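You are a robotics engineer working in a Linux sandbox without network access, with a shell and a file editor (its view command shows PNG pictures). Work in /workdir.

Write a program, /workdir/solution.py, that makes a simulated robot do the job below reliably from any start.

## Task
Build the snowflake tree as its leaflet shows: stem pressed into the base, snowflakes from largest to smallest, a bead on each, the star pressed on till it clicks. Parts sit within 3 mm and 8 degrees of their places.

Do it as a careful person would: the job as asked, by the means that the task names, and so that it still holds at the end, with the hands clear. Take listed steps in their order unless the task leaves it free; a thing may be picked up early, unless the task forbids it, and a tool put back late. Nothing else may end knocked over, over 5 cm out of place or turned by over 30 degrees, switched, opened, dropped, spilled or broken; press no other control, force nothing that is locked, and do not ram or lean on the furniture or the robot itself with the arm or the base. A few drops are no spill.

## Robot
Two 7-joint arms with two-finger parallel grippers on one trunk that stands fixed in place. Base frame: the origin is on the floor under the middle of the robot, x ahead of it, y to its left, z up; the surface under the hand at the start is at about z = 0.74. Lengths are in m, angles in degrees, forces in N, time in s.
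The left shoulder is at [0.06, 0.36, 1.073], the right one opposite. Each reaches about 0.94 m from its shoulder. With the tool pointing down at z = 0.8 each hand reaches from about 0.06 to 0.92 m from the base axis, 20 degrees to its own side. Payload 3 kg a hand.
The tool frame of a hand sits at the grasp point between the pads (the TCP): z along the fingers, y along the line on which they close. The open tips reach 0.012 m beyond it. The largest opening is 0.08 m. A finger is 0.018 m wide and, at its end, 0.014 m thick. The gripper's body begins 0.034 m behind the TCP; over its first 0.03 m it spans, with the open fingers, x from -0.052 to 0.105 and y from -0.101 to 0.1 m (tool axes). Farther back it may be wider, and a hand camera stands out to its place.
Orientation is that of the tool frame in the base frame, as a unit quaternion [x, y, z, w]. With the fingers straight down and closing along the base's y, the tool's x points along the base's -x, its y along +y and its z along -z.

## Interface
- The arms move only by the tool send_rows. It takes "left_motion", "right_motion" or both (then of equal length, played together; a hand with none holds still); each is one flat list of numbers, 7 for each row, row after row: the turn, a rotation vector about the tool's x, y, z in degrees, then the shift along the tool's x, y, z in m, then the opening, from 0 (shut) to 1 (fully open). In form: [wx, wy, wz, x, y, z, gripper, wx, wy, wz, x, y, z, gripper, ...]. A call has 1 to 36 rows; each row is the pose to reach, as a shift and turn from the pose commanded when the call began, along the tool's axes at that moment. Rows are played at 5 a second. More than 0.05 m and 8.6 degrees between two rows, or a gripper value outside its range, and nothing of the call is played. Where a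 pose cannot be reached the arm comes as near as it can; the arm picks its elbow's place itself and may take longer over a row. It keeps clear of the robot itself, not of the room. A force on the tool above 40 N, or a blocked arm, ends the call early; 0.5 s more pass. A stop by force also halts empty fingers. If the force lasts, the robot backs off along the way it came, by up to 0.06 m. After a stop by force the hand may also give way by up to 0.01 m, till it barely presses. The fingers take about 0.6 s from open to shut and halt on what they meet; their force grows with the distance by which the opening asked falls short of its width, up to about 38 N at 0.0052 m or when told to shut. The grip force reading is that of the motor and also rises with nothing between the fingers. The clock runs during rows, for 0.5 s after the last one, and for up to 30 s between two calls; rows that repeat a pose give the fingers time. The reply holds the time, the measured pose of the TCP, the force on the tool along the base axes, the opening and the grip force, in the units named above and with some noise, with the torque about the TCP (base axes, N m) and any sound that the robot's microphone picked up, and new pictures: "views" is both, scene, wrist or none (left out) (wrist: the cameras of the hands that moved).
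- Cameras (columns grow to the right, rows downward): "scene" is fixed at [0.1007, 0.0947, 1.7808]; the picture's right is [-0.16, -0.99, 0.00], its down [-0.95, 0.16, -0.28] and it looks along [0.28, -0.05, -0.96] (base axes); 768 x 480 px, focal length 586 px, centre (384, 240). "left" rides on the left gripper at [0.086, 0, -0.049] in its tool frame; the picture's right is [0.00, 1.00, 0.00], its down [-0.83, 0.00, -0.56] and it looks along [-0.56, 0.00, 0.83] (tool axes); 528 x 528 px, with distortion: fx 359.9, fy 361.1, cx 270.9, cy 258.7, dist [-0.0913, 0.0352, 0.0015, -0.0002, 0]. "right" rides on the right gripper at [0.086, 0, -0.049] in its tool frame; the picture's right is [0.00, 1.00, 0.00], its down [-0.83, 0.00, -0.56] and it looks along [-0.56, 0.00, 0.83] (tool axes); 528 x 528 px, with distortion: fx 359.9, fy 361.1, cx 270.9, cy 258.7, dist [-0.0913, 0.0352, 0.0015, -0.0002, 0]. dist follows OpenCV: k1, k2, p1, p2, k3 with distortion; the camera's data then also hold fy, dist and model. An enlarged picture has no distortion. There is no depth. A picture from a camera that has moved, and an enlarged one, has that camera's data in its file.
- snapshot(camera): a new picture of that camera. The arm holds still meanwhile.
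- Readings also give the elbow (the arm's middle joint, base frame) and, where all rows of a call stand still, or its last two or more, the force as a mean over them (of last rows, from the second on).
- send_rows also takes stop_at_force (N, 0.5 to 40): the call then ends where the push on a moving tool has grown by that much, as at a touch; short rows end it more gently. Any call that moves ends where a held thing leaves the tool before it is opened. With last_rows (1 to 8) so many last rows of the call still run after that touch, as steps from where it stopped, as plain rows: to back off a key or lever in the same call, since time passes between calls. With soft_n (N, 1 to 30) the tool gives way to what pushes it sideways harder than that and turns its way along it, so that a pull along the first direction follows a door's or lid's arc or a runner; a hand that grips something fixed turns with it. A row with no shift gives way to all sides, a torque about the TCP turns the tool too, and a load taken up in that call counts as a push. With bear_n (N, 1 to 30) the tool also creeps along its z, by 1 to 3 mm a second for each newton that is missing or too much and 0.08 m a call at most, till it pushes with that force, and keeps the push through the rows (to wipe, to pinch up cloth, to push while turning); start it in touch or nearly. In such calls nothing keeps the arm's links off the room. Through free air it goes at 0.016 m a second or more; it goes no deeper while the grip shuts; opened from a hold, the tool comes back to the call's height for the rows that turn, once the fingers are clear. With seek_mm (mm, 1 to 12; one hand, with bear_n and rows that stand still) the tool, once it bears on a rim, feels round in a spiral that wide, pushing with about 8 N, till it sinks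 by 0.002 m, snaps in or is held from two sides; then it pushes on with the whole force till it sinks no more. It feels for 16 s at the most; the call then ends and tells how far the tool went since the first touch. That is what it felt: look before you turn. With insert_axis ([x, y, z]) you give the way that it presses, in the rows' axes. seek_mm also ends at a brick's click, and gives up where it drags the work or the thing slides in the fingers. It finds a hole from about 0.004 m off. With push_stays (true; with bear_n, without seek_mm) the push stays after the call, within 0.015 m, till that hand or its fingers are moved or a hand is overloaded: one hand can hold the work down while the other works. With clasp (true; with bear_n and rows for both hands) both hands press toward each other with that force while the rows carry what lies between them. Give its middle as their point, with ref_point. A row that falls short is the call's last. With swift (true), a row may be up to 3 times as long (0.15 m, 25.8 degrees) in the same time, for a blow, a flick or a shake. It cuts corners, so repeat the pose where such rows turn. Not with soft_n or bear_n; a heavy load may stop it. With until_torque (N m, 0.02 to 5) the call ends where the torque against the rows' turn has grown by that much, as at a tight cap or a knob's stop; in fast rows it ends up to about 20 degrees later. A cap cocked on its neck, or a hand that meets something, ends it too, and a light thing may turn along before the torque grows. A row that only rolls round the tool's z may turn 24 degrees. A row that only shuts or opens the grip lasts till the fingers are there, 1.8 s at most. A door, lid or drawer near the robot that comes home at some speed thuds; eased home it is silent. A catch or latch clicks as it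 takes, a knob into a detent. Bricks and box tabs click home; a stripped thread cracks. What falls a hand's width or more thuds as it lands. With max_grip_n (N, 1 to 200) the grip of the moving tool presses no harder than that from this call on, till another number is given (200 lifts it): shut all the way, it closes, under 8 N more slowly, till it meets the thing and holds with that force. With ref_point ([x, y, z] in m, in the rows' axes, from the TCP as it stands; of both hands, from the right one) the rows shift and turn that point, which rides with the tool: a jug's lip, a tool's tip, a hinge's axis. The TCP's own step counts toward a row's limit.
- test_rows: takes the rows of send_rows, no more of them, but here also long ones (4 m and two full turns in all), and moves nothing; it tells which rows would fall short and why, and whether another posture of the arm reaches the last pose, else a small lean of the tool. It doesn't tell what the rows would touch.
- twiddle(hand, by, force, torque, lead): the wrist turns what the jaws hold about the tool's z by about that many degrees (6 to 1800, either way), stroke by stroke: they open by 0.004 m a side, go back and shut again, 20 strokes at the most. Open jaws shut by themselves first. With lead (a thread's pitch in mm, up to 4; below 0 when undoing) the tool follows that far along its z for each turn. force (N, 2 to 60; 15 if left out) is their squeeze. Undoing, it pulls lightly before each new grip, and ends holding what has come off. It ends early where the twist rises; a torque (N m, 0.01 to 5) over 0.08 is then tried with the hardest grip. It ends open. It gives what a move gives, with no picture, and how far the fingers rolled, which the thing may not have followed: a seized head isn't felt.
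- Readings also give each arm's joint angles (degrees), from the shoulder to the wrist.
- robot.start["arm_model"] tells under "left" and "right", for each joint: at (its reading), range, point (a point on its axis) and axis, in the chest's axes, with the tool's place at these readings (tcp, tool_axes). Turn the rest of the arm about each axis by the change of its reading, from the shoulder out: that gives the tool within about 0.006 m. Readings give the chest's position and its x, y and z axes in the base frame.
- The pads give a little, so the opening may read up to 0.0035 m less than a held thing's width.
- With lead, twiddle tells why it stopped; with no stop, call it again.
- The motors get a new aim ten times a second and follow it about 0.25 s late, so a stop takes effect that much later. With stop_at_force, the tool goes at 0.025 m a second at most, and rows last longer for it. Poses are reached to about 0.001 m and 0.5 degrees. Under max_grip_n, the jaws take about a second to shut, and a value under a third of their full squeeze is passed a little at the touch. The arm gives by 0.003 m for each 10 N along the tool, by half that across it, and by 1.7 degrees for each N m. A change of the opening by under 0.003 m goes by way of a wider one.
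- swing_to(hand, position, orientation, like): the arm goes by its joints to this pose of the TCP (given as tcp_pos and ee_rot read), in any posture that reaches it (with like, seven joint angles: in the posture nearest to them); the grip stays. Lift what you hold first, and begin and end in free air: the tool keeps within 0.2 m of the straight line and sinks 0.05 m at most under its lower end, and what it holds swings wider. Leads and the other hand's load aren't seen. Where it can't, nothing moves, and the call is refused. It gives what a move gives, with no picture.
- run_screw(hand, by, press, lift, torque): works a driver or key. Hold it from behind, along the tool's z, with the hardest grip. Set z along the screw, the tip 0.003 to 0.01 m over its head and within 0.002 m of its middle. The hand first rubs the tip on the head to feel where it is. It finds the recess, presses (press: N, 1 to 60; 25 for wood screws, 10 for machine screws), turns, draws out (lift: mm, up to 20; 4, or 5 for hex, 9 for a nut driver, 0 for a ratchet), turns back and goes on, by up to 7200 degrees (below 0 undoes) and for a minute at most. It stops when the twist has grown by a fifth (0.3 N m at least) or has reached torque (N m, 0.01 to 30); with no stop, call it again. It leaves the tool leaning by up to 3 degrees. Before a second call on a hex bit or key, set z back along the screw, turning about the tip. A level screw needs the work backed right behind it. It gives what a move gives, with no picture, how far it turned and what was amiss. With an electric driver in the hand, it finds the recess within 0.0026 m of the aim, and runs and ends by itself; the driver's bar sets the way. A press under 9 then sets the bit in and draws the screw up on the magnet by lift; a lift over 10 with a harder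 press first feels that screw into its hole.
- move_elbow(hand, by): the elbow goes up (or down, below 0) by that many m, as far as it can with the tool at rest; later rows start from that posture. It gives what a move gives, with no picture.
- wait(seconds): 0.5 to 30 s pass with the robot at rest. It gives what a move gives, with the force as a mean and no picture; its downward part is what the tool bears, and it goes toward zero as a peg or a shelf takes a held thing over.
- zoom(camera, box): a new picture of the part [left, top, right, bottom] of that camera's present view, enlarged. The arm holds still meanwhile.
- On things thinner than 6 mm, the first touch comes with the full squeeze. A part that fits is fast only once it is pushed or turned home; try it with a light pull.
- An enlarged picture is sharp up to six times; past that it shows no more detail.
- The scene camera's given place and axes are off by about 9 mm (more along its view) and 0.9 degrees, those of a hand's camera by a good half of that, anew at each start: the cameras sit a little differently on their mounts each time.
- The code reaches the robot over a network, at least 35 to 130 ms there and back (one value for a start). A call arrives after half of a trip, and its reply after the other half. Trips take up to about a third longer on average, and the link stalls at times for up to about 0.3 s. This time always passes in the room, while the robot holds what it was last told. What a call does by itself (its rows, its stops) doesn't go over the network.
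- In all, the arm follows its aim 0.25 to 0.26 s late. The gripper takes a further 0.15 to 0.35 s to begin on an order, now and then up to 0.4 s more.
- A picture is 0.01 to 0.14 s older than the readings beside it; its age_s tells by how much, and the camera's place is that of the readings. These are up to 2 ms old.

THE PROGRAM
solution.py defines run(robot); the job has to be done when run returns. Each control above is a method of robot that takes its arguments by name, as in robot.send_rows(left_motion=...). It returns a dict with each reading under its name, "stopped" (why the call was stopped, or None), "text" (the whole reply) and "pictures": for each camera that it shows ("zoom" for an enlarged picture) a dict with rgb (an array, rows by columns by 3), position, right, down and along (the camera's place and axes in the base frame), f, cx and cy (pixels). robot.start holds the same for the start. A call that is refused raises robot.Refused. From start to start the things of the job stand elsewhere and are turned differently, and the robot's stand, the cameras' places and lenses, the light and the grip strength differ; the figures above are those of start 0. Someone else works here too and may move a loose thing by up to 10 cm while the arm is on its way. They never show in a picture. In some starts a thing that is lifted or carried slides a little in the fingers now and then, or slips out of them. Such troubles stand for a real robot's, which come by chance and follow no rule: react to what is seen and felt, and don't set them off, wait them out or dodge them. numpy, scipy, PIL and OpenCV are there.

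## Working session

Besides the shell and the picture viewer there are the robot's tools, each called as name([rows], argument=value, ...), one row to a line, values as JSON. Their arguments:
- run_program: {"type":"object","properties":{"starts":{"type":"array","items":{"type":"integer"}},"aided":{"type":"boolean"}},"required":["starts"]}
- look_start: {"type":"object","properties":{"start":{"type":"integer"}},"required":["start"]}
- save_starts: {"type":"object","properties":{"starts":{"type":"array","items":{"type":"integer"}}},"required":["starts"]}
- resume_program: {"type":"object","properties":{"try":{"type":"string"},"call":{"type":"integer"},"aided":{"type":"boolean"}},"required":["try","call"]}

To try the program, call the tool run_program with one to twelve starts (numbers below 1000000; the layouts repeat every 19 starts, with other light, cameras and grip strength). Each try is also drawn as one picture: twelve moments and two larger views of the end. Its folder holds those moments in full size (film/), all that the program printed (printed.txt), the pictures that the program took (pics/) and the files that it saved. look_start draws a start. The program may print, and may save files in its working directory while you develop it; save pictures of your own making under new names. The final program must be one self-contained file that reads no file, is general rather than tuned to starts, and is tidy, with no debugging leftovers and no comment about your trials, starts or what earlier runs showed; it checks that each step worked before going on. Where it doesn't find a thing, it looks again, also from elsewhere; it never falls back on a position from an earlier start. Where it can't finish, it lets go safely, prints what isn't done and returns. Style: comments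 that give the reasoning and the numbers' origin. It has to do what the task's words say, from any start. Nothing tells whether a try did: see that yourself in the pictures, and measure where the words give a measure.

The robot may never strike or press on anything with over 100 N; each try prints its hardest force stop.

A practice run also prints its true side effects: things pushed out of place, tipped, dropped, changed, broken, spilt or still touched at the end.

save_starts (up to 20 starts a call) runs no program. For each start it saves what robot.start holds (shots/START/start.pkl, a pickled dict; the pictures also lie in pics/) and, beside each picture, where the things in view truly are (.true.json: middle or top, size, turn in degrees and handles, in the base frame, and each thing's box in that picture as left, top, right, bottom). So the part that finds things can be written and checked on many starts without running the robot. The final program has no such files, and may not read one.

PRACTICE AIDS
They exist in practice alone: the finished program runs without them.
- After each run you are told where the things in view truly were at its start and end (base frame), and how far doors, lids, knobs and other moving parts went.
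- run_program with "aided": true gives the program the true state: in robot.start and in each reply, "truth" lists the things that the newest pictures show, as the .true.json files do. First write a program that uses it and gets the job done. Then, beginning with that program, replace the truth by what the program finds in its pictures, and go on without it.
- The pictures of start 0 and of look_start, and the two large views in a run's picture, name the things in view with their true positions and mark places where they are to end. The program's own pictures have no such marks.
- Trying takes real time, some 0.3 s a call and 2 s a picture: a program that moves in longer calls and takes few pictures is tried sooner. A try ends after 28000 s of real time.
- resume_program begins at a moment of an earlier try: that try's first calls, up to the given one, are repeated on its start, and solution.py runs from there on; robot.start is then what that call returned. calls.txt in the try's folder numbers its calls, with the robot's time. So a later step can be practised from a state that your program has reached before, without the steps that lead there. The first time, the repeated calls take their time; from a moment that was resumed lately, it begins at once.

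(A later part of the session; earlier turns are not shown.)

```bash
cd /workdir; cat dev/head.py dev/p1_pictures.py dev/p2_calib.py
```

```text
"""Build the snowflake tree as its leaflet shows.

The hand cameras are calibrated on the mat's grid and every part is located by fitting its shape to the
pictures. Grips and paths are chosen against a height map of the table. Each part is looked at again just
before it is gripped, in the hand above the tree, and once it is seated; what fails a check is found
again and done over.

Lengths are in m, angles in degrees and forces in N unless a comment says otherwise.
"""
import collections
import contextlib
import functools
import itertools
import re

import cv2
import numpy as np
from scipy import ndimage
from scipy.spatial.transform import Rotation

# The workplace, as measured in calibrated pictures.
TABLE_GUESS = 0.74  # from the robot's description; the calibration finds the true height
MAT_SIZE = np.array([0.33, 0.72])
MAT_THICKNESS = 0.012
MAT_COLOUR = np.array([0.215, 0.165])  # ln(R/G) and ln(G/B) under white light
GRID_PITCH = 0.0254
LEAFLET_HEIGHT = 0.265  # an A3 sheet that leans back by 30 degrees: the tallest thing on the table
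CLUTTER_HEIGHT = 0.09  # other things beside the mat, of which the label printer is the tallest


# ------------------------------------------------------------------ poses and pictures
# A pose is a 4x4 matrix in the base frame.

UP = np.array([0.0, 0.0, 1.0])


def pose(turn=np.eye(3), place=(0, 0, 0)):
    result = np.eye(4)
    result[:3, :3], result[:3, 3] = turn, place
    return result


def turn_about(axis, degrees):
    return Rotation.from_euler(axis, degrees, degrees=True).as_matrix()


def turn_by(vector):
    return Rotation.from_rotvec(vector).as_matrix()


def turn_between(start, end):
    """The least turn that takes the unit vector `start` to `end`."""
    normal = np.cross(start, end)
    size = np.linalg.norm(normal)
    return turn_by(normal / max(size, 1e-9) * np.arctan2(size, start @ end))


def apply(transform, points):
    return np.asarray(points, float) @ transform[:3, :3].T + transform[:3, 3]


def shifted(transform, by):
    return pose(transform[:3, :3], transform[:3, 3] + by)


def unit(vector):
    return vector / np.maximum(np.linalg.norm(vector, axis=-1, keepdims=True), 1e-12)


def angle_between(first, second):
    return np.degrees(np.arccos(np.clip(first @ second, -1, 1)))


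def bearing(vector):
    return np.degrees(np.arctan2(vector[1], vector[0]))


def towards(degrees):
    return turn_about("z", degrees)[:, 0]


def wrapped(degrees, period=360):
    return (degrees + period / 2) % period - period / 2


def apart(first, second):
    """Distance of two points as seen from above."""
    return float(np.hypot(first[0] - second[0], first[1] - second[1]))


def difference(first, second):
    """Distance and angle between two poses."""
    cosine = (np.trace(first[:3, :3].T @ second[:3, :3]) - 1) / 2
    return np.linalg.norm(first[:3, 3] - second[:3, 3]), np.degrees(np.arccos(np.clip(cosine, -1, 1)))


def hand_turn(heading, lean=0.0):
    """Fingers down and the camera toward `heading`; `lean` swings the fingers toward the camera's side."""
    return turn_about("z", heading) @ turn_about("y", -lean) @ turn_about("x", 180)


def sample(image, pixels, how=cv2.INTER_LINEAR):
    """The image's values at an array of (column, row) places."""
    flat = np.asarray(pixels, np.float32).reshape(-1, 2)
    grid = np.resize(flat, (len(flat) // 1024 + 1, 1024, 2))  # remap takes no side longer than 32767
    values = cv2.remap(image, grid, None, how, borderMode=cv2.BORDER_REPLICATE)
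    return values.reshape(-1, *image.shape[2:])[:len(flat)].reshape(np.shape(pixels)[:-1] + image.shape[2:])


def ramp(values, zero, one):
    return np.clip((values - zero) / (one - zero), 0, 1).astype(np.float32)


def disc(radius):
    return cv2.getStructuringElement(cv2.MORPH_ELLIPSE, (2 * radius + 1, 2 * radius + 1))


def largest_patch(mask):
    labels, count = ndimage.label(mask)
    return labels == 1 + np.argmax(np.bincount(labels.ravel())[1:]) if count else mask


class Lens:
    """What is learnt about one camera during the run: its true seat on its mount, and its colour cast."""

    def __init__(self):
        self.seat = np.eye(4)
        self.doubt = 0.007  # how far off a thing near the camera may seem
        self.cast = np.zeros(2)


class View:
    """A picture without distortion, in colour ratios that shade and exposure leave alone.

    warm = ln(R/G) and yellow = ln(G/B) are 0 on white. The mat reads MAT_COLOUR, the table about
    (0.14, 0.24) and the stem (0.22, 0.38); beads are over 0.5 in warm, green is under -0.15 and gold
    is over 0.5 in yellow.
    """

    def __init__(self, picture, lens):
        self.lens = lens
        axes = Rotation.from_matrix(np.column_stack([picture["right"], picture["down"], picture["along"]]))
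        self.given = pose(axes.as_matrix(), picture["position"])
        self.focal = np.array([picture["f"], picture.get("fy", picture["f"])], float)
        self.centre = np.array([picture["cx"], picture["cy"]], float) - 0.5
        rgb = np.asarray(picture["rgb"], np.float32)
        if "dist" in picture:
            matrix = np.array([[self.focal[0], 0, self.centre[0]], [0, self.focal[1], self.centre[1]], [0, 0, 1]])
            rgb = cv2.undistort(rgb, matrix, np.asarray(picture["dist"], float))
        self.size = np.array(rgb.shape[1::-1])
        self.light = np.log(rgb.mean(axis=2) + 4)
        self.logs = np.log(cv2.GaussianBlur(rgb, (0, 0), 0.7) + 4)  # the 4 keeps the grain of dark pixels down
        self.ratios = self.logs[..., :2] - self.logs[..., 1:]
        self.hidden = np.zeros(self.light.shape, np.uint8)  # where a hand is in the way
        self.scores = {}

    @property
    def frame(self):
        return self.given @ self.lens.seat

    @property
    def eye(self):
        return self.frame[:3, 3]

    def project(self, points):
        frame = self.frame
        local = (points - frame[:3, 3]) @ frame[:3, :3]
        return local[..., :2] / np.maximum(local[..., 2:], 0.005) * self.focal + self.centre

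    def rays(self, pixels):
        flat = (np.asarray(pixels, float) - self.centre) / self.focal
        return np.concatenate([flat, np.ones(flat.shape[:-1] + (1,))], axis=-1) @ self.frame[:3, :3].T

    def at_height(self, pixels, height):
        """Where the rays through these pixels meet the level plane at that height."""
        rays = self.rays(pixels)
        return self.eye + rays * ((height - self.eye[2]) / np.minimum(rays[..., 2:], -1e-3))

    def pixels_per_metre(self, point):
        return self.focal[0] / max((np.asarray(point) - self.eye) @ self.frame[:3, 2], 0.005)

    def shows(self, pixels, border=2):
        """Which of these pixels lie in the picture and not behind a hand."""
        inside = np.all((pixels >= border) & (pixels <= self.size - 1 - border), axis=-1)
        return inside & (sample(self.hidden, pixels, cv2.INTER_NEAREST) == 0)

    def learn_cast(self):
        """Take the camera's colour cast from the mat: the commonest colour that is near enough to the mat's."""
        off = cv2.GaussianBlur(self.ratios, (0, 0), 2)[self.hidden == 0] - MAT_COLOUR
        off = off[(abs(off).max(axis=1) < 0.15) & (self.light[self.hidden == 0] < np.median(self.light))]
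        counts, warm, yellow = np.histogram2d(*off.T, bins=60, range=[(-0.15, 0.15)] * 2)
        row, column = np.unravel_index(np.argmax(ndimage.gaussian_filter(counts, 1)), counts.shape)
        self.lens.cast = np.array([warm[row:row + 2].mean(), yellow[column:column + 2].mean()])
        self.scores.clear()

    def score(self, colour):
        """How well each pixel matches that colour, from 0 to 1; 0.5 lies about midway to what surrounds it."""
        if colour not in self.scores:
            ratios = cv2.GaussianBlur(self.ratios, (0, 0), 1.5) if colour in ("mat", "table") else self.ratios
            warm, yellow = np.moveaxis(ratios - self.lens.cast, -1, 0)
            self.scores[colour] = COLOURS[colour](warm, yellow)
        return self.scores[colour]


COLOURS = {
    "mat": lambda warm, yellow: ramp(np.hypot(warm - MAT_COLOUR[0], yellow - MAT_COLOUR[1]), 0.09, 0.02),
    "table": lambda warm, yellow: ramp(np.hypot(warm - 0.14, yellow - 0.25), 0.10, 0.04),
    "white": lambda warm, yellow: ramp(np.hypot(warm, yellow), 0.20, 0.04),
    "tinted": lambda warm, yellow: ramp(np.hypot(warm, yellow), 0.04, 0.30),
    "green": lambda warm, yellow: ramp(warm, 0.10, -0.14),
    "red": lambda warm, yellow: ramp(warm - yellow, 0.10, 0.45),
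    "wood": lambda warm, yellow: ramp(yellow, 0.23, 0.36),
    "gold": lambda warm, yellow: ramp(yellow - warm, 0.10, 0.32),
}


# ------------------------------------------------------------------ camera calibration
# A hand camera sits about 5 mm and half a degree off its given place, more along its view, and the holes
# allow under 3 mm. The mat's inch grid serves as the calibration target.

def improve(misses, values, weights, expected, doubt):
    """One Gauss-Newton step on the weighted misses, with a normal prior (expected, doubt) on the values."""
    now = misses(values)
    slopes = np.column_stack([(misses(values + nudge) - now) / 1e-5 for nudge in np.eye(len(values)) * 1e-5])
    stiffness = slopes.T @ (slopes * weights[:, None]) + np.diag(doubt ** -2.0)
    return values - np.linalg.solve(stiffness, slopes.T @ (weights * now) + (values - expected) / doubt ** 2)


def grid_marks(view, most=900):
    """Pixels on the mat's thin bright grid lines, and the direction of the line at each."""
    def slope(rows, columns):
        return ndimage.gaussian_filter(view.light, 1.1, order=(rows, columns))

    xx, xy, yy = slope(0, 2), slope(1, 1), slope(2, 0)
    spread = np.hypot((xx - yy) / 2, xy)
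    sharp, blunt = (xx + yy) / 2 - spread, (xx + yy) / 2 + spread
    line = np.arctan2(xy, (xx - yy) / 2) / 2
    across = np.stack([-np.sin(line), np.cos(line)], axis=-1)
    offset = -(slope(0, 1) * across[..., 0] + slope(1, 0) * across[..., 1]) / np.minimum(sharp, -1e-6)
    on_mat = cv2.erode(largest_patch(view.score("mat") > 0.5).astype(np.uint8), disc(5)) > 0
    rows, columns = np.nonzero(on_mat & (abs(offset) < 0.6) & (sharp < -0.004) & (abs(blunt) < -0.4 * sharp))
    # Of the stronger half, which is clear of the grain, take marks evenly from the whole picture.
    strong = np.nonzero(sharp[rows, columns] <= np.median(sharp[rows, columns]))[0] if len(rows) else rows
    chosen = strong[::len(strong) // most + 1]
    rows, columns = rows[chosen], columns[chosen]
    across = across[rows, columns]
    pixels = np.column_stack([columns, rows]) + across * offset[rows, columns, None]
    return pixels, across[:, ::-1] * [1, -1]


def calibrate(views, lens):
    """Set the seat of the views' camera. Returns the mat's height and turn, and the share of marks that fit.

    The values are the seat's turn and shift, and the mat's height, turn and grid phase. Views are added
    one by one, so that each starts within half a square of where the earlier ones put the lines.
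    """
    batch = []

    def places(values):
        """For each view and family of lines, how far across the grid its marks lie."""
        lens.seat = pose(turn_by(values[:3]), values[3:6])
        return [((view.at_height(pixels, values[6]) - middle) @ turn_by(UP * values[7]))[:, axis] - values[8 + axis]
                for view, pixels, axis in batch]

    def wave(place):
        return np.exp(2j * np.pi * place / GRID_PITCH).mean()

    def phase(place):
        return np.angle(wave(place)) / (2 * np.pi) * GRID_PITCH

    expected = np.array([0, 0, 0, 0, 0, 0, TABLE_GUESS + MAT_THICKNESS, 0, 0, 0])
    doubt = np.array([0.006, 0.006, 0.006, 0.004, 0.004, 0.012, 0.005, 10, 10, 10])
    values = expected.copy()
    lens.seat = np.eye(4)
    for view in views:
        pixels, along = grid_marks(view)
        points = view.at_height(pixels, values[6])
        steps = view.at_height(pixels + along, values[6]) - points
        directions = np.arctan2(steps[:, 1], steps[:, 0])
        turn = values[7] if batch else np.angle(np.exp(4j * directions).sum()) / 4
        families = [pixels[abs(np.cos(directions - turn)) < 0.23], pixels[abs(np.sin(directions - turn)) < 0.23]]
        if min(map(len, families)) < 50:
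            continue
        batch += [(view, families[0], 0), (view, families[1], 1)]
        if len(batch) == 2:
            # The seat's error along the view scales the grid by up to a tenth: search it, with the mat's turn.
            middle = points.mean(axis=0)
            trials = [expected + [0, 0, 0, 0, 0, back, 0, turn + more, 0, 0]
                      for back in np.arange(-0.04, 0.041, 0.004) for more in np.arange(-0.03, 0.031, 0.01)]
            values = max(trials, key=lambda trial: sum(abs(wave(place)) for place in places(trial)))
            values[8:] = [phase(place) for place in places(values)]
        for reach in (0.004, 0.003, 0.002, 0.001, 0.0007, 0.0007):
            now = places(values)
            strays = np.concatenate([wrapped(place - phase(place), GRID_PITCH) for place in now])
            lines = np.concatenate([np.round((place - phase(place)) / GRID_PITCH) * GRID_PITCH for place in now])
            weights = 0.002 ** -2 / (1 + (strays / reach) ** 2) ** 2
            values = improve(lambda trial: np.concatenate(places(trial)) - lines, values, weights, expected, doubt)
    if len(batch) < 8:
        return expected[6], 0.0, 0.0
    share = min(np.mean(abs(wrapped(place, GRID_PITCH)) < 0.0008) for place in places(values))
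    return values[6], np.degrees(values[7]), share
```

```bash
cd /workdir; cat dev/p3_shapes.py
```

```text
# ------------------------------------------------------------------ the parts' shapes, and fitting them to pictures
# Sizes were measured in enlarged pictures of the kit. A part's z axis is the one that ends along the stem.

def ring(radius, height, sides=24):
    angles = np.arange(sides) * 2 * np.pi / sides
    return np.column_stack([radius * np.cos(angles), radius * np.sin(angles), np.full(sides, height)])


def lathed(*profile):
    """Corners of the convex round body with these (radius, height) pairs, given in mm."""
    return np.vstack([ring(radius / 1000, height / 1000) for radius, height in profile])


def plate(corners, thickness):
    return np.array([[x, y, z] for x, y in corners for z in (-thickness / 2, thickness / 2)])


def box(*spans):
    """Corners of the box with these spans along x, y and z, given in mm."""
    return np.array(list(itertools.product(*spans))) / 1000


class Shape:
    """A part as a union of convex pieces.

    step: it looks the same after a turn of so many degrees about z (0: round); flips: also upside down.
    hole: the radius and height of a dark opening in its top.
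    """

    def __init__(self, kind, colour, pieces, step=0, flips=False, hole=None):
        self.kind, self.colour, self.pieces, self.step, self.flips, self.hole = kind, colour, pieces, step, flips, hole
        self.corners = np.vstack(pieces)
        self.radius = np.linalg.norm(self.corners[:, :2], axis=1).max()
        self.bottom, self.top = self.corners[:, 2].min(), self.corners[:, 2].max()

    def upright(self, place):
        """The same placing, with z turned upward if the shape cannot tell."""
        return place @ pose(turn_about("x", 180)) if self.flips and place[2, 2] < 0 else place

    def like(self, before, place):
        """The same placing, but turned about z as it was before if the shape is round."""
        return place if self.step else pose(turn_between(before[:3, 2], place[:3, 2]) @ before[:3, :3], place[:3, 3])


def flake_shape(colour, radius):
    """Six arms, each a bar with a diamond at its end and two branches, on a hub. One tip lies along x."""
    bar = max(0.085, 0.003 / radius)
    arm = [[(0, bar), (0.8, bar), (0.8, -bar), (0, -bar)],
           [(1, 0), (0.82, 0.145), (0.66, 0), (0.82, -0.145)],
           [(0.37, 0), (0.495, 0.24), (0.655, 0.295), (0.64, 0.14), (0.56, 0)],
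           [(0.37, 0), (0.495, -0.24), (0.655, -0.295), (0.64, -0.14), (0.56, 0)]]
    pieces = [plate(np.array(corners) * radius, 0.004) @ turn_about("z", angle).T
              for corners in arm for angle in range(0, 360, 60)]
    return Shape("flake", colour, pieces + [lathed((12.2, -2), (12.2, 2))], step=60, flips=True)


def star_shape():
    """Five points in the x-z plane, on a socket that opens downward. The origin is the star's middle."""
    kite = np.array([(0, 0), (-0.0073, 0.010), (0, 0.026), (0.0073, 0.010)])
    upward = plate(kite, 0.0105) @ turn_about("x", 90).T
    return Shape("star", "gold", [upward @ turn_about("y", angle).T for angle in range(0, 360, 72)]
                 + [lathed((6.5, -36), (6.5, -10))], step=180)


def bare_stem(lowest):
    """The stem from that height up."""
    return Shape("stem", "wood", [lathed((3.5, 1000 * lowest), (3.5, 165), (1.3, 170))])


FLAKES = [flake_shape(("green", "white")[level % 2], 0.057 - 0.005 * level) for level in range(7)]
# A bead is a ball of 21 mm, cut flat to 15 mm.
BEAD = Shape("bead", "red", [lathed(*((np.sqrt(10.5 ** 2 - z ** 2), z) for z in np.linspace(-7.5, 7.5, 7)))],
             flips=True, hole=(0.00475, 0.0075))
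BASE = Shape("base", "white", [lathed((50, -22), (50, -3), (47, 0))], hole=(0.004, 0.0))
# The stem's origin is the shoulder under its collar; the pin below it goes into the base.
STEM = Shape("stem", "wood", bare_stem(-0.015).pieces + [lathed((12, 0), (11, 24))])
# The collar is as brown as the mat, but stands out while it is held over the white base.
STEM_OVER_BASE = [(bare_stem(0.024), np.eye(4)), (Shape("stem", "tinted", STEM.pieces[1:]), np.eye(4))]
STAR = star_shape()
# Shares of an outline that lie on edges: a part in view gives 0.6 to 0.95, chance up to 0.35.
GOOD_FIT, PLAIN_FIT = 0.45, 0.8


def cover(mask, pieces, place, view):
    """Fill in the mask where convex pieces show in the view. Returns each one's outline, as corners and as pixels."""
    hulls = []
    for piece in pieces:
        pixels = np.clip(view.project(apply(place, piece)), -1e5, 1e5)
        order = cv2.convexHull(pixels.astype(np.float32), returnPoints=False).ravel()
        cv2.fillConvexPoly(mask, np.round(pixels[order] * 16).astype(np.int32), 1, shift=4)
        hulls.append((piece[order], pixels[order]))
    return hulls


def outline(shape, place, view):
    """Points (in the part's frame) along the shape's outline in the view, with outward normals in the picture."""
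    mask = np.zeros_like(view.hidden)
    hulls = cover(mask, shape.pieces, place, view)
    starts, pixels = (np.vstack([hull[i] for hull in hulls]) for i in (0, 1))
    spans, runs = (np.vstack([np.roll(hull[i], -1, axis=0) - hull[i] for hull in hulls]) for i in (0, 1))
    lengths = np.minimum(np.linalg.norm(runs, axis=1), 2000)
    stations = np.linspace(0, lengths.sum(), int(np.clip(lengths.sum() / 2, 40, 900)), endpoint=False)
    edge = np.minimum(np.searchsorted(np.cumsum(lengths), stations, "right"), len(lengths) - 1)
    points = starts[edge] + spans[edge] * (1 - (np.cumsum(lengths)[edge] - stations) / (lengths[edge] + 1e-9))[:, None]
    normals = unit(runs[edge])[:, ::-1] * [1, -1]
    outside = sample(mask, view.project(apply(place, points)) + 2 * normals, cv2.INTER_NEAREST) == 0
    return points[outside], normals[outside]


def rim(radius, height, place, view):
    """The same for a circle round the part's axis."""
    points = ring(radius, height, int(np.clip(3 * radius * view.pixels_per_metre(place[:3, 3]), 28, 300)))
    pixels = view.project(apply(place, points))
    normals = unit(np.roll(pixels, -1, axis=0) - np.roll(pixels, 1, axis=0))[:, ::-1] * [1, -1]
    return points, normals * np.sign(np.sum(normals * (pixels - pixels.mean(axis=0))))


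def contours(shape, place, view):
    """The lines that the shape should show: their points and normals, and the image that has an edge there."""
    points, normals = outline(shape, place, view)
    facing = unit(view.eye - place[:3, 3]) @ place[:3, 2]
    if shape.hole is None:
        return [(points, normals, view.score(shape.colour))]
    radius, height = shape.hole[0], shape.hole[1] * np.sign(facing)
    if shape is BEAD and view.pixels_per_metre(place[:3, 3]) > 4000 and abs(facing) > 0.2:
        # From near by, a bead's glossy end mirrors things of any colour; but both its rims are plain to see.
        ball = abs(points[:, 2] - height) > 0.001
        return [(points[ball], normals[ball], view.score(shape.colour)),
                (*rim(radius, height, place, view), view.logs), (*rim(0.00735, height, place, view), view.logs)]
    # A hole is darker than its rim. Seen edge-on it is no guide, and counts as not found.
    return [(points, normals, view.score(shape.colour)),
            (*rim(radius, height, place, view), -view.light * (abs(facing) > 0.2))]


def nearest_edges(image, pixels, normals, reach, width):
    """How far along each normal the image falls off, within `reach` pixels and over `width`, and whether it does.

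    In an image of several channels, any change counts as a fall.
    """
    step = max(reach / 12, 0.4)
    span = max(2, round(width / step))
    stations = (np.arange(25 + span) - 12 - span / 2) * step
    profiles = sample(image, pixels[:, None] + normals[:, None] * stations[:, None])
    falls, steps = profiles[:, :-span] - profiles[:, span:], -np.diff(profiles, axis=1)
    if image.ndim == 3:
        falls, steps = np.tanh(2 * np.linalg.norm(falls, axis=-1)), np.linalg.norm(steps, axis=-1)
    best = np.argmax(falls * (1 - 0.5 * np.linspace(-1, 1, 25) ** 2), axis=1)
    window = best[:, None] + np.arange(span)
    steps = np.maximum(np.take_along_axis(steps, window, axis=1), 1e-6)
    return (steps * (stations[window] + step / 2)).sum(axis=1) / steps.sum(axis=1), falls[range(len(best)), best] > 0.3


def fit_once(group, guess, views, doubt, pivot, reach):
    """Move a rigid group of shapes, each with its seat in the group, till their outlines lie on the pictures' edges.

    doubt: how far it may be from the guess, in degrees about and in mm along the axes of `pivot`.
    Returns the placing and the share of the outline in view that lies on an edge; none counts if the
    outline does not hold the shape's colour.
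    """
    relative = np.linalg.inv(pivot) @ guess
    doubt = np.concatenate([np.radians(doubt[:3]), np.array(doubt[3:]) / 1000, [0.7]])
    values = np.zeros(7)  # the last is how many pixels blur and colour thresholds swell an outline

    def placed(trial):
        return pivot @ pose(turn_by(trial[:3]), trial[3:6]) @ relative

    def misses(trial):
        place = placed(trial)
        return np.concatenate([np.sum((view.project(apply(place, points)) - edges) * normals, axis=1) + swell * trial[6]
                               for view, points, normals, edges, swell in matches])

    for window in np.geomspace(reach, 0.001, 7 + (group[0][0] is BEAD)):
        matches, weights, hits, inside, whole = [], [], [], [], 0
        for view, (shape, seat) in itertools.product(views, group):
            place = placed(values) @ seat
            scale = view.pixels_per_metre(apply(place, shape.corners.mean(axis=0)))
            for (points, normals, image), swell in zip(contours(shape, place, view), (1, 0, 0)):
                pixels = view.project(apply(place, points))
                shown = view.shows(pixels)
                whole += len(shown)
                # A bead's two rims, 2.6 mm apart, would be mixed up till its outline has placed it.
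                if shown.sum() < 8 or (image.ndim == 3 and window > 0.002):
                    continue
                points, pixels, normals = points[shown], pixels[shown], normals[shown]
                # An edge is about three pixels wide, or 0.4 mm where a shadow softens it.
                offsets, found = nearest_edges(image, pixels, normals, window * scale, max(3, 0.0004 * scale))
                matches.append((view, apply(seat, points), normals, pixels + normals * offsets[:, None], swell))
                strays = offsets - swell * values[6]
                # Errors along an outline go together, so a whole outline counts as 25 measurements.
                weight = 25 / len(shown) / max(1.0, 0.0003 * scale) ** 2
                weights.append(found * weight / (1 + (strays / max(1.2, 0.6 * window * scale)) ** 2) ** 2)
                hits.append(found & (abs(strays) < max(1.2, (0.0004 if shape is BEAD else 0.0007) * scale)))
                if swell:
                    inside.append(sample(image, pixels - normals * max(1.5, 0.0015 * scale)))
        if not inside or sum(map(len, hits)) < 0.05 * whole:
            return guess, 0.0
        values = improve(misses, values, np.concatenate(weights), np.zeros(7), doubt)
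    return placed(values), float(np.concatenate(hits).mean() * ramp(np.concatenate(inside).mean(), 0.2, 0.4))


def alone(shape):
    return [(shape, np.eye(4))]


def fit(group, guess, views, doubt, turns=(), pivot=None, reach=0.005):
    """The best fit from the guess and from these turns of it (degrees about the pivot's axes, likeliest first).

    The pivot is by default the base's axes at the group's origin.
    """
    pivot = pose(place=guess[:3, 3]) if pivot is None else pivot
    best = guess, 0.0
    for turn in [(0, 0, 0), *turns]:
        start = pivot @ pose(turn_by(np.radians(turn))) @ np.linalg.inv(pivot) @ guess
        place, quality = fit_once(group, start, views, doubt, pivot, reach)
        if quality > best[1] + 0.04:
            best = place, quality
        if best[1] > PLAIN_FIT:
            break
    return best


def tilts(*angles):
    """Turns by these angles about six level axes."""
    return [towards(way) * angle for angle in angles for way in range(0, 360, 60)]
```

```bash
cd /workdir; cat dev/p4_world.py dev/p6_plan.py
```

```text
# ------------------------------------------------------------------ the table and what is on it
# Maps have one cell for each 2 mm square of the table in reach; rows run along x and columns along y.

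CELL = 0.002
MAP_CORNER = np.array([0.0, -0.8])
MAP_SHAPE = (650, 800)
CELL_PLACES = np.stack(np.indices(MAP_SHAPE), axis=-1) * CELL + MAP_CORNER


def cell_of(points):
    cells = np.round((np.asarray(points)[..., :2] - MAP_CORNER) / CELL).astype(int)
    return tuple(np.moveaxis(np.clip(cells, 0, np.array(MAP_SHAPE) - 1), -1, 0))


def within(point, radius):
    return np.linalg.norm(CELL_PLACES - point[:2], axis=-1) < radius


def widened(heights, by):
    return cv2.dilate(heights, disc(round(by / CELL)))


def stamp(heights, shape, place, corner=MAP_CORNER):
    """Raise the map to the top of each of the shape's pieces."""
    for piece in shape.pieces:
        points = apply(place, piece)
        cells = (points[:, :2] - corner) / CELL
        first = np.maximum(cells.min(axis=0).astype(int), 0)
        window = heights[tuple(map(slice, first, np.maximum(cells.max(axis=0).astype(int) + 2, first)))]
        if window.size:
            hull = cv2.convexHull(np.round((cells - first)[:, ::-1] * 16).astype(np.int32))
            mask = cv2.fillConvexPoly(np.zeros(window.shape, np.uint8), hull, 1, shift=4)
            np.maximum(window, mask * points[:, 2].max(), out=window)


def from_above(views, colour, height):
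    """Each view's score for that colour on the level plane at that height, and where it shows that plane."""
    layers = []
    for view in views:
        frame = view.frame
        camera = np.array([[view.focal[0], 0, view.centre[0]], [0, view.focal[1], view.centre[1]], [0, 0, 1]])
        plane = np.column_stack([[0, CELL, 0], [CELL, 0, 0], np.append(MAP_CORNER, height) - frame[:3, 3]])
        shown = (view.hidden == 0).astype(np.float32)
        layers.append(cv2.warpPerspective(np.dstack([view.score(colour) * shown, shown]), camera @ frame[:3, :3].T @ plane,
                                          MAP_SHAPE[::-1], flags=cv2.INTER_LINEAR | cv2.WARP_INVERSE_MAP))
    return np.moveaxis(np.array(layers), -1, 0)


def agreement(views, colour, height):
    """Mean score over the views that show a cell: high only where the colour really lies at that height."""
    scores, shown = from_above(views, colour, height)
    return scores.sum(axis=0) / np.maximum(shown.sum(axis=0), 1)


def find_mat(views, height):
    """The mat's middle and turn as a pose, or None if the views do not show all of it."""
    mask = cv2.morphologyEx((agreement(views, "mat", height) > 0.5).astype(np.uint8), cv2.MORPH_OPEN, disc(3))
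    points = CELL_PLACES[largest_patch(mask > 0)]
    if len(points) * CELL ** 2 < 0.5 * MAT_SIZE.prod():
        return None
    middle, sides, turn = cv2.minAreaRect(points.astype(np.float32))
    turn = wrapped(turn + (90 if sides[0] > sides[1] else 0), 180)
    return pose(turn_about("z", turn), [*middle, height]) if abs(np.sort(sides) - MAT_SIZE).max() < 0.06 else None


def map_ground(views, mat):
    """Heights of the table, the mat and what stands beside it."""
    table = mat[2, 3] - MAT_THICKNESS
    local = (CELL_PLACES - mat[:2, 3]) @ mat[:2, :2]
    off_mat = (abs(local) - MAT_SIZE / 2).max(axis=-1)
    ground = np.where(off_mat < 0, mat[2, 3], table).astype(np.float32)
    # A cell that any view shows as bare table has nothing on it. Of the others, the leaflet and the printer
    # are grey or white. Before the mat there is only the table's edge.
    bare = from_above(views, "table", table)[0].max(axis=0) > 0.5
    taken = ~bare & (agreement(views, "white", table) > 0.3) & (off_mat > 0.003) & (local[..., 0] > -MAT_SIZE[0] / 2)
    taken = cv2.morphologyEx(cv2.morphologyEx(taken.astype(np.uint8), cv2.MORPH_OPEN, disc(2)), cv2.MORPH_CLOSE, disc(8))
    labels, count = ndimage.label(taken)
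    for label in range(1, count + 1):
        cells = labels == label
        hull = cv2.convexHull(CELL_PLACES[cells].astype(np.float32))[:, 0]
        runs = np.roll(hull, -1, axis=0) - hull
        front = np.argmax(-runs @ mat[:2, 1] - abs(runs @ mat[:2, 0]))  # the longest edge that faces the robot
        along = (CELL_PLACES - hull[front]) @ unit(runs[front])
        behind = (CELL_PLACES - hull[front]) @ (unit(runs[front])[::-1] * [-1, 1])
        foot = cells & (behind < 0.012)
        if np.ptp(along[foot]) > 0.25 and abs(local[foot, 1].mean()) < MAT_SIZE[1] / 2:
            # A long straight foot behind the mat is the leaflet's, which is some 6 mm thick.
            cells = (along > along[foot].min() - 0.004) & (along < along[foot].max() + 0.004) & (behind > -0.001)
            rise = np.minimum(0.006 + behind * np.tan(np.radians(60)), LEAFLET_HEIGHT)
            ground[cells] = np.maximum(ground, table + rise)[cells]
        elif cells.sum() * CELL ** 2 > 0.03 ** 2:
            ground[cells] = np.maximum(ground[cells], table + CLUTTER_HEIGHT)
    return ground


def rests(shape):
    """The ways a part can lie: its turn, its origin's height over the ground, and heights at which it shows.

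    The kit holds flakes on 12 mm posts and the stem in a 16 mm block. A lying stem rests on collar and tip.
    """
    level = np.eye(3)
    return {
        "flake": [(level, 0.014, [0.016], range(0, 60, 10)), (level, 0.002, [0.004], range(0, 60, 10))],
        "bead": [(level, 0.0075, [0.004], [0])],
        "base": [(level, 0.022, [0.022], [0])],
        "stem": [(level, 0.016, [0.06, 0.09, 0.12, 0.15], [0]),
                 (turn_about("y", 93.5), 0.012, [0.007], range(0, 360, 6))],
        "star": [(level, 0.036, [0.03, 0.045], range(0, 180, 15)),
                 (turn_about("x", 90), 0.006, [0.008], range(0, 360, 15))],
    }[shape.kind]


def sightings(shape, views, world, area, count, support=0.0):
    """The `count` likeliest placings of a shape in an area of the map, from matching its plan to the colours.

    support: the height over the mat of what it lies on.
    """
    half = round(np.linalg.norm(shape.corners, axis=1).max() / CELL) + 6
    window = tuple(slice(max(cells.min() - half, 0), cells.max() + half) for cells in np.nonzero(area))
    found = []
    for turn, lift, levels, yaws in rests(shape):
        evidence = np.mean([agreement(views, shape.colour, world.mat[2, 3] + support + level)[window]
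                            for level in levels], axis=0)
        matches = []
        for yaw in yaws:
            plan = np.zeros((2 * half + 1,) * 2, np.float32)
            stamp(plan, shape, pose(turn_about("z", yaw) @ turn, UP * lift), np.full(2, -half * CELL))
            inside = plan > max(min(levels) - 0.005, 0)
            around = (cv2.dilate(inside.astype(np.uint8), disc(4)) > 0) & ~inside
            matches.append(cv2.filter2D(evidence, -1, inside / inside.sum() - around / around.sum()))
        best = np.max(matches, axis=0) * area[window]
        for row, column in np.argwhere((best > 0.15) & (best == cv2.dilate(best, disc(6)))):
            spot = CELL_PLACES[window][row, column]
            yaw = yaws[np.argmax([match[row, column] for match in matches])]
            found.append((best[row, column],
                          pose(turn_about("z", yaw) @ turn, [*spot, world.level_at(spot) + support + lift])))
    return [place for _, place in sorted(found, key=lambda entry: -entry[0])[:count]]


def find_all(shape, views, world, area, wanted, support=0.0):
    """Up to `wanted` separate placings of the shape that fit the views well, best first."""
    # A bead's plan says nothing about its axis; other parts may be propped up on something.
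    turns = tilts(45, 90) if shape is BEAD else tilts(15) if support else ()
    fits = []
    for seed in sightings(shape, views, world, area, wanted + 3, support):
        showing = [view for view in views if view.shows(view.project(seed[:3, 3]))]
        fits.append(fit(alone(shape), seed, showing, [20, 20, 20, 5, 5, 6], turns))
        if wanted == 1 and fits[-1][1] > PLAIN_FIT:
            break
    places = []
    for place, quality in sorted(fits, key=lambda entry: -entry[1]):
        if (quality > GOOD_FIT and area[cell_of(place[:3, 3])]
                and all(difference(place, other)[0] > 0.015 for other in places)):
            places.append(world.rested(shape, shape.upright(place)))
    return places[:wanted]


class Part:
    """A loose part and where it was last seen."""

    def __init__(self, name, shape, place):
        self.name, self.shape, self.place = name, shape, place


class World:
    """What is known of the table: the ground, the loose parts and the tree so far."""

    def __init__(self):
        self.mat = None
        self.ground = np.full(MAP_SHAPE, TABLE_GUESS + LEAFLET_HEIGHT, np.float32)  # till it is mapped
        self.fixtures = np.zeros(MAP_SHAPE, np.float32)  # the posts and blocks that hold the parts
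        self.loose = []
        self.tree = None  # the top of the base's hole, turned as the mat is
        self.sway = np.zeros(3)  # how far the stem's tip is off the upright: it has a degree of play in the base
        self.built = []  # shapes on the tree, each with its seat in the tree's frame

    @property
    def swayed_tree(self):
        return pose(turn_between(UP, unit(UP * STEM.top + self.sway)) @ self.tree[:3, :3], self.tree[:3, 3])

    def on_mat(self, points, margin=0.0):
        local = (np.asarray(points)[..., :2] - self.mat[:2, 3]) @ self.mat[:2, :2]
        return np.all(abs(local) < MAT_SIZE / 2 + margin, axis=-1)

    def level_at(self, point):
        return self.mat[2, 3] - (0.0 if self.on_mat(point) else MAT_THICKNESS)

    def rested(self, shape, place):
        """The placing made exact where it is within the fit's error of lying flat on its support."""
        for turn, lift, _, _ in rests(shape):
            up = place[:3, :3] @ turn.T @ UP
            height = self.level_at(place[:3, 3]) + lift
            if angle_between(up, UP) < (11 if shape is BEAD else 4) and abs(place[2, 3] - height) < 0.003:
                return pose(turn_between(up, UP) @ place[:3, :3], [*place[:2, 3], height])
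        return place

    def note_fixture(self, part):
        """A part that stands clear of the ground stands on something that will stay there."""
        sizes = {"flake": (0.011, 0.020), "stem": (0.026, 0.016), "star": (0.004, 0.014)}  # radius and height
        if part.shape.kind in sizes and part.place[2, 3] > self.mat[2, 3] + 0.012:
            radius, top = sizes[part.shape.kind]
            self.fixtures[within(part.place[:3, 3], radius)] = self.mat[2, 3] + top

    def heights(self, without=None, built=None):
        """The height map, less one loose part, with the tree as built so far or as given."""
        heights = np.maximum(self.ground, self.fixtures)
        for part in self.loose:
            if part is not without:
                stamp(heights, part.shape, part.place)
        for shape, seat in self.built if built is None else built:
            stamp(heights, shape, self.swayed_tree @ seat)
        return heights


# ------------------------------------------------------------------ choosing grips

SLACK = 0.010  # the fingers open this much wider than the part
TIP_ROOM = 0.002  # kept between the hand and what is under it
QUIET_FALL = 0.075  # a part may slide this far down the stem without a thud

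Plan = collections.namedtuple("Plan", "cost part arm hand width end fall")


def grips(shape, place):
    """Hand poses with the middle of the pads on the part, each with the width held and a cost for awkwardness."""
    if shape.kind == "flake":
        # The pads meet the outer corners of two neighbouring diamonds and stay outside the branches, which
        # end at 0.42 of the radius. The hub then lies clear of the palm and in plain view of the camera.
        # Only a hand that is turned round and leans outward can reach a flake that is low on the stem.
        for notch, (way, lean, cost) in itertools.product(range(30, 360, 60), ((180, 0, 0), (180, 15, 3), (0, -30, 20))):
            pads = towards(notch) * (0.5 * shape.radius + 0.009) + UP * 0.003
            yield place @ pose(hand_turn(notch + way, lean), pads), 1.08 * shape.radius, cost
        return
    # Where along its axis it is held, and how wide it is there. A standing stem's tip stays 16 mm short of the
    # palm; a lying one is clear of the mat nearer its collar. A lying star is taken by its side points.
    lying = abs(place[2, 2]) < 0.5
    along, width = {"bead": (0.0, 0.021), "stem": (0.09 if lying else 0.149, 0.007),
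                    "star": (0.008, 0.0495) if lying else (0.0, 0.012)}[shape.kind]
    if shape is STAR and not lying:
        headings = [(bearing(place[:3, 0]) + way, 0) for way in (0, 180)]
    elif abs(place[2, 2]) > 0.97:
        headings = [(way, 0) for way in range(0, 360, 15)]
    else:  # the pads have to close across the axis; a bead is round enough to allow for a little less
        headings = [(bearing(place[:3, 2]) + way + skew, abs(skew) / 5)
                    for way in (0, 180) for skew in ((0, -15, 15) if shape is BEAD else (0,))]
    # Off the pads' middle, the fingers fit beside the mat's edge or the leaflet's foot.
    for (heading, cost), lean, aside in itertools.product(headings, (0, 17, -15, 30, 40, -30), (0, -0.003, 0.003)):
        yield (pose(hand_turn(heading, lean), apply(place, UP * along) + towards(heading) * aside), width,
               cost + abs(lean) / 12 + abs(aside) * 500)


class Room:
    """A height map with the margins that a hand needs at rest (2 mm) and would like to have (12 mm)."""

    def __init__(self, heights):
        self.tight, self.easy = widened(heights, 0.002), widened(heights, 0.012)


class Target:
    """Where a part is to go, the map of what it meets there, and how far from there it may be let go."""

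    def __init__(self, seat, heights, most_fall):
        self.seat, self.room, self.most_fall = seat, Room(heights), most_fall

    def best_hand(self, arm, shape, placing, width, coming_from, cost_per_degree=0.017):
        """The cheapest hand pose that seats a part so held: (cost, pose, how far above it the hand has to stop)."""
        options = []
        for spin, flip in itertools.product(range(0, 360, shape.step or 15), (0, 180) if shape.flips else (0,)):
            hand = self.seat @ pose(turn_about("z", spin) @ turn_about("x", flip)) @ np.linalg.inv(placing)
            if hand[2, 2] < 0.1:
                strain = max(arm.strain(hand), arm.strain(shifted(hand, UP * (self.most_fall + 0.035))))
                options.append((strain + angle_between(hand[:3, 2], -UP) / 12
                                + cost_per_degree * difference(hand, coming_from)[1], hand))
        best = np.inf, None, None
        for cost, hand in sorted(options, key=lambda option: option[0]):
            if cost >= best[0]:
                break
            fall = max(0.0, arm.rise_needed(hand, self.room.tight, width + SLACK) + TIP_ROOM)
            cost += 20 * fall + 12 * ramp(fall, QUIET_FALL, QUIET_FALL + 0.015)
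            if fall <= self.most_fall and cost < best[0]:
                best = cost, hand, fall
        return best


def plans(arms, part, heights, target, failed=()):
    """Ways to pick the part up and bring it to the target, cheapest first.

    The cost adds up the arm's strain, the hand's lean, its nearness to other things, the part's fall, and
    how many of the failed plans had much the same grip.
    """
    room = Room(heights)
    picks = []
    for (pads, width, cost), arm in itertools.product(grips(part.shape, part.place), arms):
        hand = pads @ pose(place=-UP * PAD_MIDDLE)
        cost += arm.strain(hand) + 15 * max(0.0, -arm.sign * hand[1, 3])  # each hand is best on its own side
        cost += 5 * sum(plan.arm is arm and np.all(np.less(difference(plan.hand, hand), (0.015, 25))) for plan in failed)
        if hand[2, 2] < -0.7 and cost < np.inf:
            picks.append((cost, arm, hand, width))
    found, ends = [], {}
    for cost, arm, hand, width in sorted(picks, key=lambda pick: pick[0]):
        if len(found) >= 4 and cost > found[0].cost:
            break
        rise = max(0.0, arm.rise_needed(hand, room.tight, width + SLACK) + TIP_ROOM)
        if rise > 0.0075:  # the part would be at the pads' very edge
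            continue
        hand = shifted(hand, UP * rise)
        cost += 300 * rise + 4 * ramp(arm.rise_needed(hand, room.easy, width + SLACK), 0, 0.01)
        placing = np.linalg.inv(hand) @ part.place
        key = arm, *np.round(placing[:3, 2:].ravel(), 3)  # grips that differ by a turn about the part's axis end alike
        if key not in ends:
            ends[key] = target.best_hand(arm, part.shape, placing, width, hand)
        more, end, fall = ends[key]
        if end is not None:
            found = sorted(found + [Plan(cost + more, part, arm, hand, width, end, fall)], key=lambda plan: plan.cost)
    return found
```

```bash
cd /workdir; cat dev/p5_arm.py
```

```text
# ------------------------------------------------------------------ the arms
# The hand's measures are in mm in the tool frame, from the robot's description and from side views.

PAD_MIDDLE = 0.003  # beyond the TCP
FULL_OPENING = 0.08
TOUCH = 3  # N; the force readings scatter by 1 N
UPPER_ARM, FOREARM, WRIST_OFFSET, WRIST_HEIGHT = 0.327, 0.393, 0.088, 0.207  # from start["arm_model"]
HAND_BOXES = [
    box((-21, 21), (-103, 103), (-75, -34)),  # palm
    box((-32, 32), (-105, 105), (-108, -75)),  # back of the hand
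    box((-53, -21), (-18, 18), (-86, -44)),  # box on the side away from the camera
    apply(pose(turn_about("y", -34), [0.086, 0, -0.049]), box((-12, 12), (-13, 13), (-26, -2))),  # camera
    apply(pose(turn_about("y", -21), [0.026, 0, -0.089]), box((0, 62), (-5, 5), (-10, 0))),  # its rod
]


class Mishap(Exception):
    """A step did not work; it can be done over after a new look."""


class GiveUp(Exception):
    """The job cannot go on."""


class Load:
    """What is in the fingers: its shape, its placing in the tool frame, its width, and where the hand took it."""

    def __init__(self, shape, placing, gap, taken_at):
        self.shape, self.placing, self.gap, self.taken_at = shape, placing, gap, taken_at

    @property
    def held_point(self):
        """The point of the part's axis that is nearest to the middle of the pads, in the tool frame."""
        return apply(self.placing, apply(np.linalg.inv(self.placing), UP * PAD_MIDDLE) * UP)


def finger_pieces(gap):
    """Pad, slanting link and root of both fingers, as convex pieces with eight corners."""
    link = np.array([(x, y, z) for x in (-10, 10) for pair in (((16, -24), (7, -5)), ((26, -24), (14, -5)))
                     for y, z in pair]) / 1000
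    one = [box((-9, 9), (0, 14), (-5.5, 12)), link, box((-10.5, 10.5), (11, 26), (-34, -22))]
    return [(piece + [0, gap / 2, 0]) * [1, side, 1] for piece in one for side in (1, -1)]


def skin(corners, spacing):
    """Points on the faces of a piece with eight corners."""
    cube = corners.reshape(2, 2, 2, 3)
    counts = [int(np.linalg.norm(np.diff(cube, axis=axis), axis=-1).max() / spacing) + 2 for axis in range(3)]
    shares = np.array(list(itertools.product(*(np.linspace(0, 1, count) for count in counts))))
    shares = shares[np.any((shares == 0) | (shares == 1), axis=1)]
    return np.einsum("ni,nj,nk,ijkc->nc", *(np.column_stack([1 - share, share]) for share in shares.T), cube)


def tube(low, high, radius):
    """Points on a tube along z, close enough together that the stem cannot pass between them."""
    return np.vstack([ring(radius, height, int(radius * 750)) for height in np.arange(low, high, 0.008)])


@functools.lru_cache(maxsize=None)
def finger_skin(gap_mm):
    return np.vstack([skin(piece, 0.003) for piece in finger_pieces(gap_mm / 1000)])


def heading_of(hand):
    """Where the hand's camera would point if the hand were stood upright."""
    return bearing(turn_between(hand[:3, 2], -UP) @ hand[:3, 0])


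class Arm:
    """One arm: its readings, its camera, a rough model of its posture, and its moves."""

    def __init__(self, robot, side, readings):
        self.robot, self.side, self.readings = robot, side, readings
        self.sign = 1 if side == "left" else -1
        self.lens = Lens()
        self.opening = self.gap
        self.load = None
        self.clicked = False
        self.mount = np.linalg.inv(self.hand) @ View(robot.start["pictures"][side], self.lens).given
        model = robot.start["arm_model"][side]
        chest = pose(np.array(readings["chest axes"]).T, readings["chest position"])
        self.shoulder = apply(chest, model["point"][1])
        # The hand's turn against the wrist's offset with the last joint in the middle of its range.
        offset = np.subtract(model["point"][6], model["point"][5]) @ np.array(model["tool_axes"]).T
        sense = np.sign(np.dot(model["axis"][6], model["tool_axes"][2]))
        self.middle_roll = -bearing(offset) + sense * (np.mean(model["range"][6]) - model["at"][6])
        # The wrist has a handle that points along that offset in the same middle position.
        handle = apply(pose(turn_about("z", -self.middle_roll)), box((30, 92), (-24, 24), (-150, -108)))
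        self.body = np.vstack([skin(piece, 0.006) for piece in HAND_BOXES + [handle]]
                              + [tube(-0.25, -0.108, 0.046)])
        self.forearm = tube(-0.05, 0.25, 0.12) * [0.5, 1, 1]  # twice as wide as it is high

    @property
    def hand(self):
        return pose(Rotation.from_quat(self.readings[self.side + "_ee_rot"]).as_matrix(),
                    self.readings[self.side + "_tcp_pos"])

    @property
    def gap(self):
        return self.readings[self.side + "_finger_gap"]

    def posture(self, hand):
        """The arm with its elbow up: wrist frame (z up the forearm), stretch, roll from mid range and wrist bend."""
        tool = hand[:3, 2]
        above = hand[:3, 3] - WRIST_HEIGHT * tool
        offset = unit((above - self.shoulder) * [1, 1, 0])
        level = np.cross(UP, offset)
        for _ in range(3):
            wrist = above - WRIST_OFFSET * offset
            stretch = np.linalg.norm(wrist - self.shoulder)
            cosine = (stretch ** 2 + FOREARM ** 2 - UPPER_ARM ** 2) / (2 * stretch * FOREARM)
            # The forearm's axis dips 12 degrees under the line from elbow to wrist.
            slope = np.arcsin((wrist - self.shoulder)[2] / stretch) - np.arccos(np.clip(cosine, -1, 1)) - np.radians(12)
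            forearm = unit((wrist - self.shoulder) * [1, 1, 0]) * np.cos(slope) + UP * np.sin(slope)
            # The wrist's hinge lies across forearm and tool; where these are nearly in line it stays level.
            hinge = np.cross(forearm, tool)
            hinge = unit(hinge * np.sign(unit(hinge) @ level + 0.3) + 0.1 * level)
            offset = unit(np.cross(tool, hinge))
        roll = wrapped(-bearing(offset @ hand[:3, :3]) - self.middle_roll)
        bend = np.degrees(np.arctan2(forearm @ offset, forearm @ tool))
        frame = pose(np.column_stack([np.cross(forearm, hinge), hinge, -forearm]), wrist)
        return frame, stretch, roll, bend

    def strain(self, hand):
        """0 for an easy pose, some units near a limit of the arm, infinite beyond it.

        The arm is straight at 0.72, rolls 164 degrees each way and bends back by 33 at the wrist.
        """
        _, stretch, roll, bend = self.posture(hand)
        if not (0.2 < stretch < 0.713 and abs(roll) < 152 and bend > -22):
            return np.inf
        return 4 * (ramp(stretch, 0.66, 0.713) + ramp(abs(roll), 110, 152) + ramp(bend, 20, -22))

    def rise_needed(self, hand, heights, gap, load=()):
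        """How far the hand has to go up (or may go down) for it, the forearm and these tool points to clear the map."""
        points = np.vstack([apply(hand, np.vstack([self.body, finger_skin(round(gap * 1000)), *load])),
                            apply(self.posture(hand)[0], self.forearm)])
        return float(np.max(heights[cell_of(points)] - points[:, 2]))

    def glide(self, start, end, step, angle=6):
        """Poses after `start` up to `end`, so far apart at most, turning the way that the last joint allows."""
        headings = np.array([heading_of(start), heading_of(end)])
        sweep = bearing(end[:3, 3] - self.shoulder) - bearing(start[:3, 3] - self.shoulder)
        expected = sweep - (self.posture(end)[2] - self.posture(start)[2])
        swing = expected + wrapped(headings[1] - headings[0] - expected)
        first, last = (turn_about("z", -heading) @ hand[:3, :3] for heading, hand in zip(headings, (start, end)))
        tilt = Rotation.from_matrix(last @ first.T).as_rotvec()
        shift = end[:3, 3] - start[:3, 3]
        count = int(max(np.linalg.norm(shift) / step, (abs(swing) + np.degrees(np.linalg.norm(tilt))) / angle)) + 1
        return [pose(turn_about("z", headings[0] + swing * share) @ turn_by(tilt * share) @ first,
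                     start[:3, 3] + shift * share) for share in np.arange(1, count + 1) / count]

    def rows(self, poses):
        """Rows from the measured pose. The robot adds them to its commanded pose, which works off the arm's sag."""
        steps = np.linalg.inv(self.hand) @ np.array(poses)
        rows = np.column_stack([Rotation.from_matrix(steps[:, :3, :3]).as_rotvec(degrees=True), steps[:, :3, 3],
                                np.full(len(steps), min(self.opening / FULL_OPENING, 1.0))])
        return {self.side + "_motion": rows.ravel().tolist()}

    def reaches(self, *poses):
        """The robot's own verdict on going through these poses."""
        path = [self.hand]
        for end in poses:
            path += self.glide(path[-1], end, 1.0, 60)
        return "fall short" not in self.robot.test_rows(**self.rows(path[1:]))["text"]

    def send(self, poses, **options):
        """Play the poses. Returns why the arm stopped short, or None; raises Mishap if the load is lost."""
        for first in range(0, len(poses), 20):  # 20 rows stay under half a turn from where their call began
            shift, turn = difference(self.hand, poses[first])
            if shift > 0.049 or turn > 8.5:
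                return "it fell behind"
            reply = self.robot.send_rows(**self.rows(poses[first:first + 20]), **options)
            self.readings.update(reply)
            self.clicked |= bool(re.search(r"heard:.*(snap|click)", reply["text"]))
            if self.load and (reply["stopped"] or self.gap < self.load.gap - 0.002):
                self.readings.update(self.robot.wait(seconds=1))  # empty fingers take a second to shut
                self.load.gap = self.gap
                if self.gap < 0.002:
                    self.load = None
                    raise Mishap("it slipped out of the fingers")
            if reply["stopped"]:
                return reply["stopped"]
        return None

    def line(self, end, step=0.02, **options):
        """A straight move in rows of this length. The last row is repeated for the arm to come to rest."""
        return self.send(self.glide(self.hand, end, step) + [end], **options)

    def feel_to(self, end, step):
        """A straight move that ends at a touch; one that is not felt again at a second go was only noise."""
        return self.line(end, step, stop_at_force=TOUCH) and self.line(end, step, stop_at_force=TOUCH)

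    def settle(self, end, near=0.001):
        """Go there and work off what the joints' friction leaves, which is up to 2 mm."""
        for _ in range(3):
            if np.any(np.array(difference(self.hand, end)) > (near, 0.7)):
                self.line(end)

    def raise_elbow(self):
        """The elbow creeps sideways from move to move, and the posture model holds only while it is up."""
        sideways = unit(np.cross(UP, self.posture(self.hand)[0][:3, 3] - self.shoulder))
        if abs(sideways @ (self.readings[self.side + "_elbow"] - self.shoulder)) > 0.05:
            self.readings.update(self.robot.move_elbow(hand=self.side, by=0.3))

    def unwind(self):
        """Under an upright upper arm the first and third joints wind up against each other; undo that in free air."""
        angles = self.side + "_joint angles"
        if abs(self.readings[angles][0]) > 70 and not self.load:
            with contextlib.suppress(self.robot.Refused):
                self.readings.update(self.robot.swing_to(
                    hand=self.side, position=self.readings[self.side + "_tcp_pos"],
                    orientation=self.readings[self.side + "_ee_rot"], like=self.robot.start[angles]))

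    def travel(self, end, heights):
        """Go to a pose as low as 25 mm of room under and around arm and load allow, and straight down at the end."""
        self.raise_elbow()
        path = [self.hand] + self.glide(self.hand, end, 0.015, 3.5)
        room = widened(heights, 0.025)
        load = [apply(self.load.placing, self.load.shape.corners)] if self.load else []
        levels = np.array([hand[2, 3] + max(0.0, self.rise_needed(hand, room, self.gap, load) + 0.025) for hand in path])
        # One hill without dips, begun a step early and ended a step late.
        levels = np.minimum(np.maximum.accumulate(levels), np.maximum.accumulate(levels[::-1])[::-1])
        over = [shifted(hand, UP * (level - hand[2, 3])) for hand, level in zip(path, ndimage.maximum_filter1d(levels, 3))]
        across = [hand for before, after in zip(over, over[1:]) for hand in self.glide(before, after, 0.02)]
        # The arm cuts corners unless their pose is repeated.
        stopped = self.send(self.glide(path[0], over[0], 0.03) + [over[0]] + across[1::2] + [over[-1]] * 2
                            + self.glide(over[-1], end, 0.025) + [end])
        if stopped or difference(self.hand, end)[0] > 0.012:
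            raise Mishap(f"the {self.side} hand did not get to where it was sent ({stopped})")

    def set_fingers(self, opening, force=None):
        self.opening, self.load = opening, None
        self.send([self.hand] * 2, **({"max_grip_n": force} if force else {}))

    def look(self, points=None):
        """A picture of the whole view, or enlarged as far as still shows these points."""
        picture = self.robot.start["pictures"][self.side]
        size = len(picture["rgb"])
        half = size / 2
        if points is not None:
            local = apply(np.linalg.inv(self.hand @ self.mount @ self.lens.seat), points)
            pixels = local[:, :2] / np.maximum(local[:, 2:], 0.005) * picture["f"] + [picture["cx"], picture["cy"]]
            low, high = np.clip([pixels.min(axis=0), pixels.max(axis=0)], 0, size)
            half = max((high - low).max() / 2 + 20, size / 8)
        if half < 0.4 * size:
            middle = np.clip((low + high) / 2, half, size - half)
            reply = self.robot.zoom(camera=self.side, box=np.round([*(middle - half), *(middle + half)]).tolist())
        else:
            reply = self.robot.snapshot(camera=self.side)
        self.readings.update(reply)
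        view = View(reply["pictures"]["zoom" if half < 0.4 * size else self.side], self.lens)
        self.hide_in(view)
        return view

    def hide_in(self, view, pieces=()):
        """Mark the fingers, and these pieces of the hand, as hiding what lies behind them in the view."""
        mask = np.zeros_like(view.hidden)
        cover(mask, finger_pieces(self.gap) + list(pieces), self.hand, view)
        view.hidden |= cv2.dilate(mask, disc(round(self.lens.doubt * view.pixels_per_metre(self.hand[:3, 3])) + 2))
```

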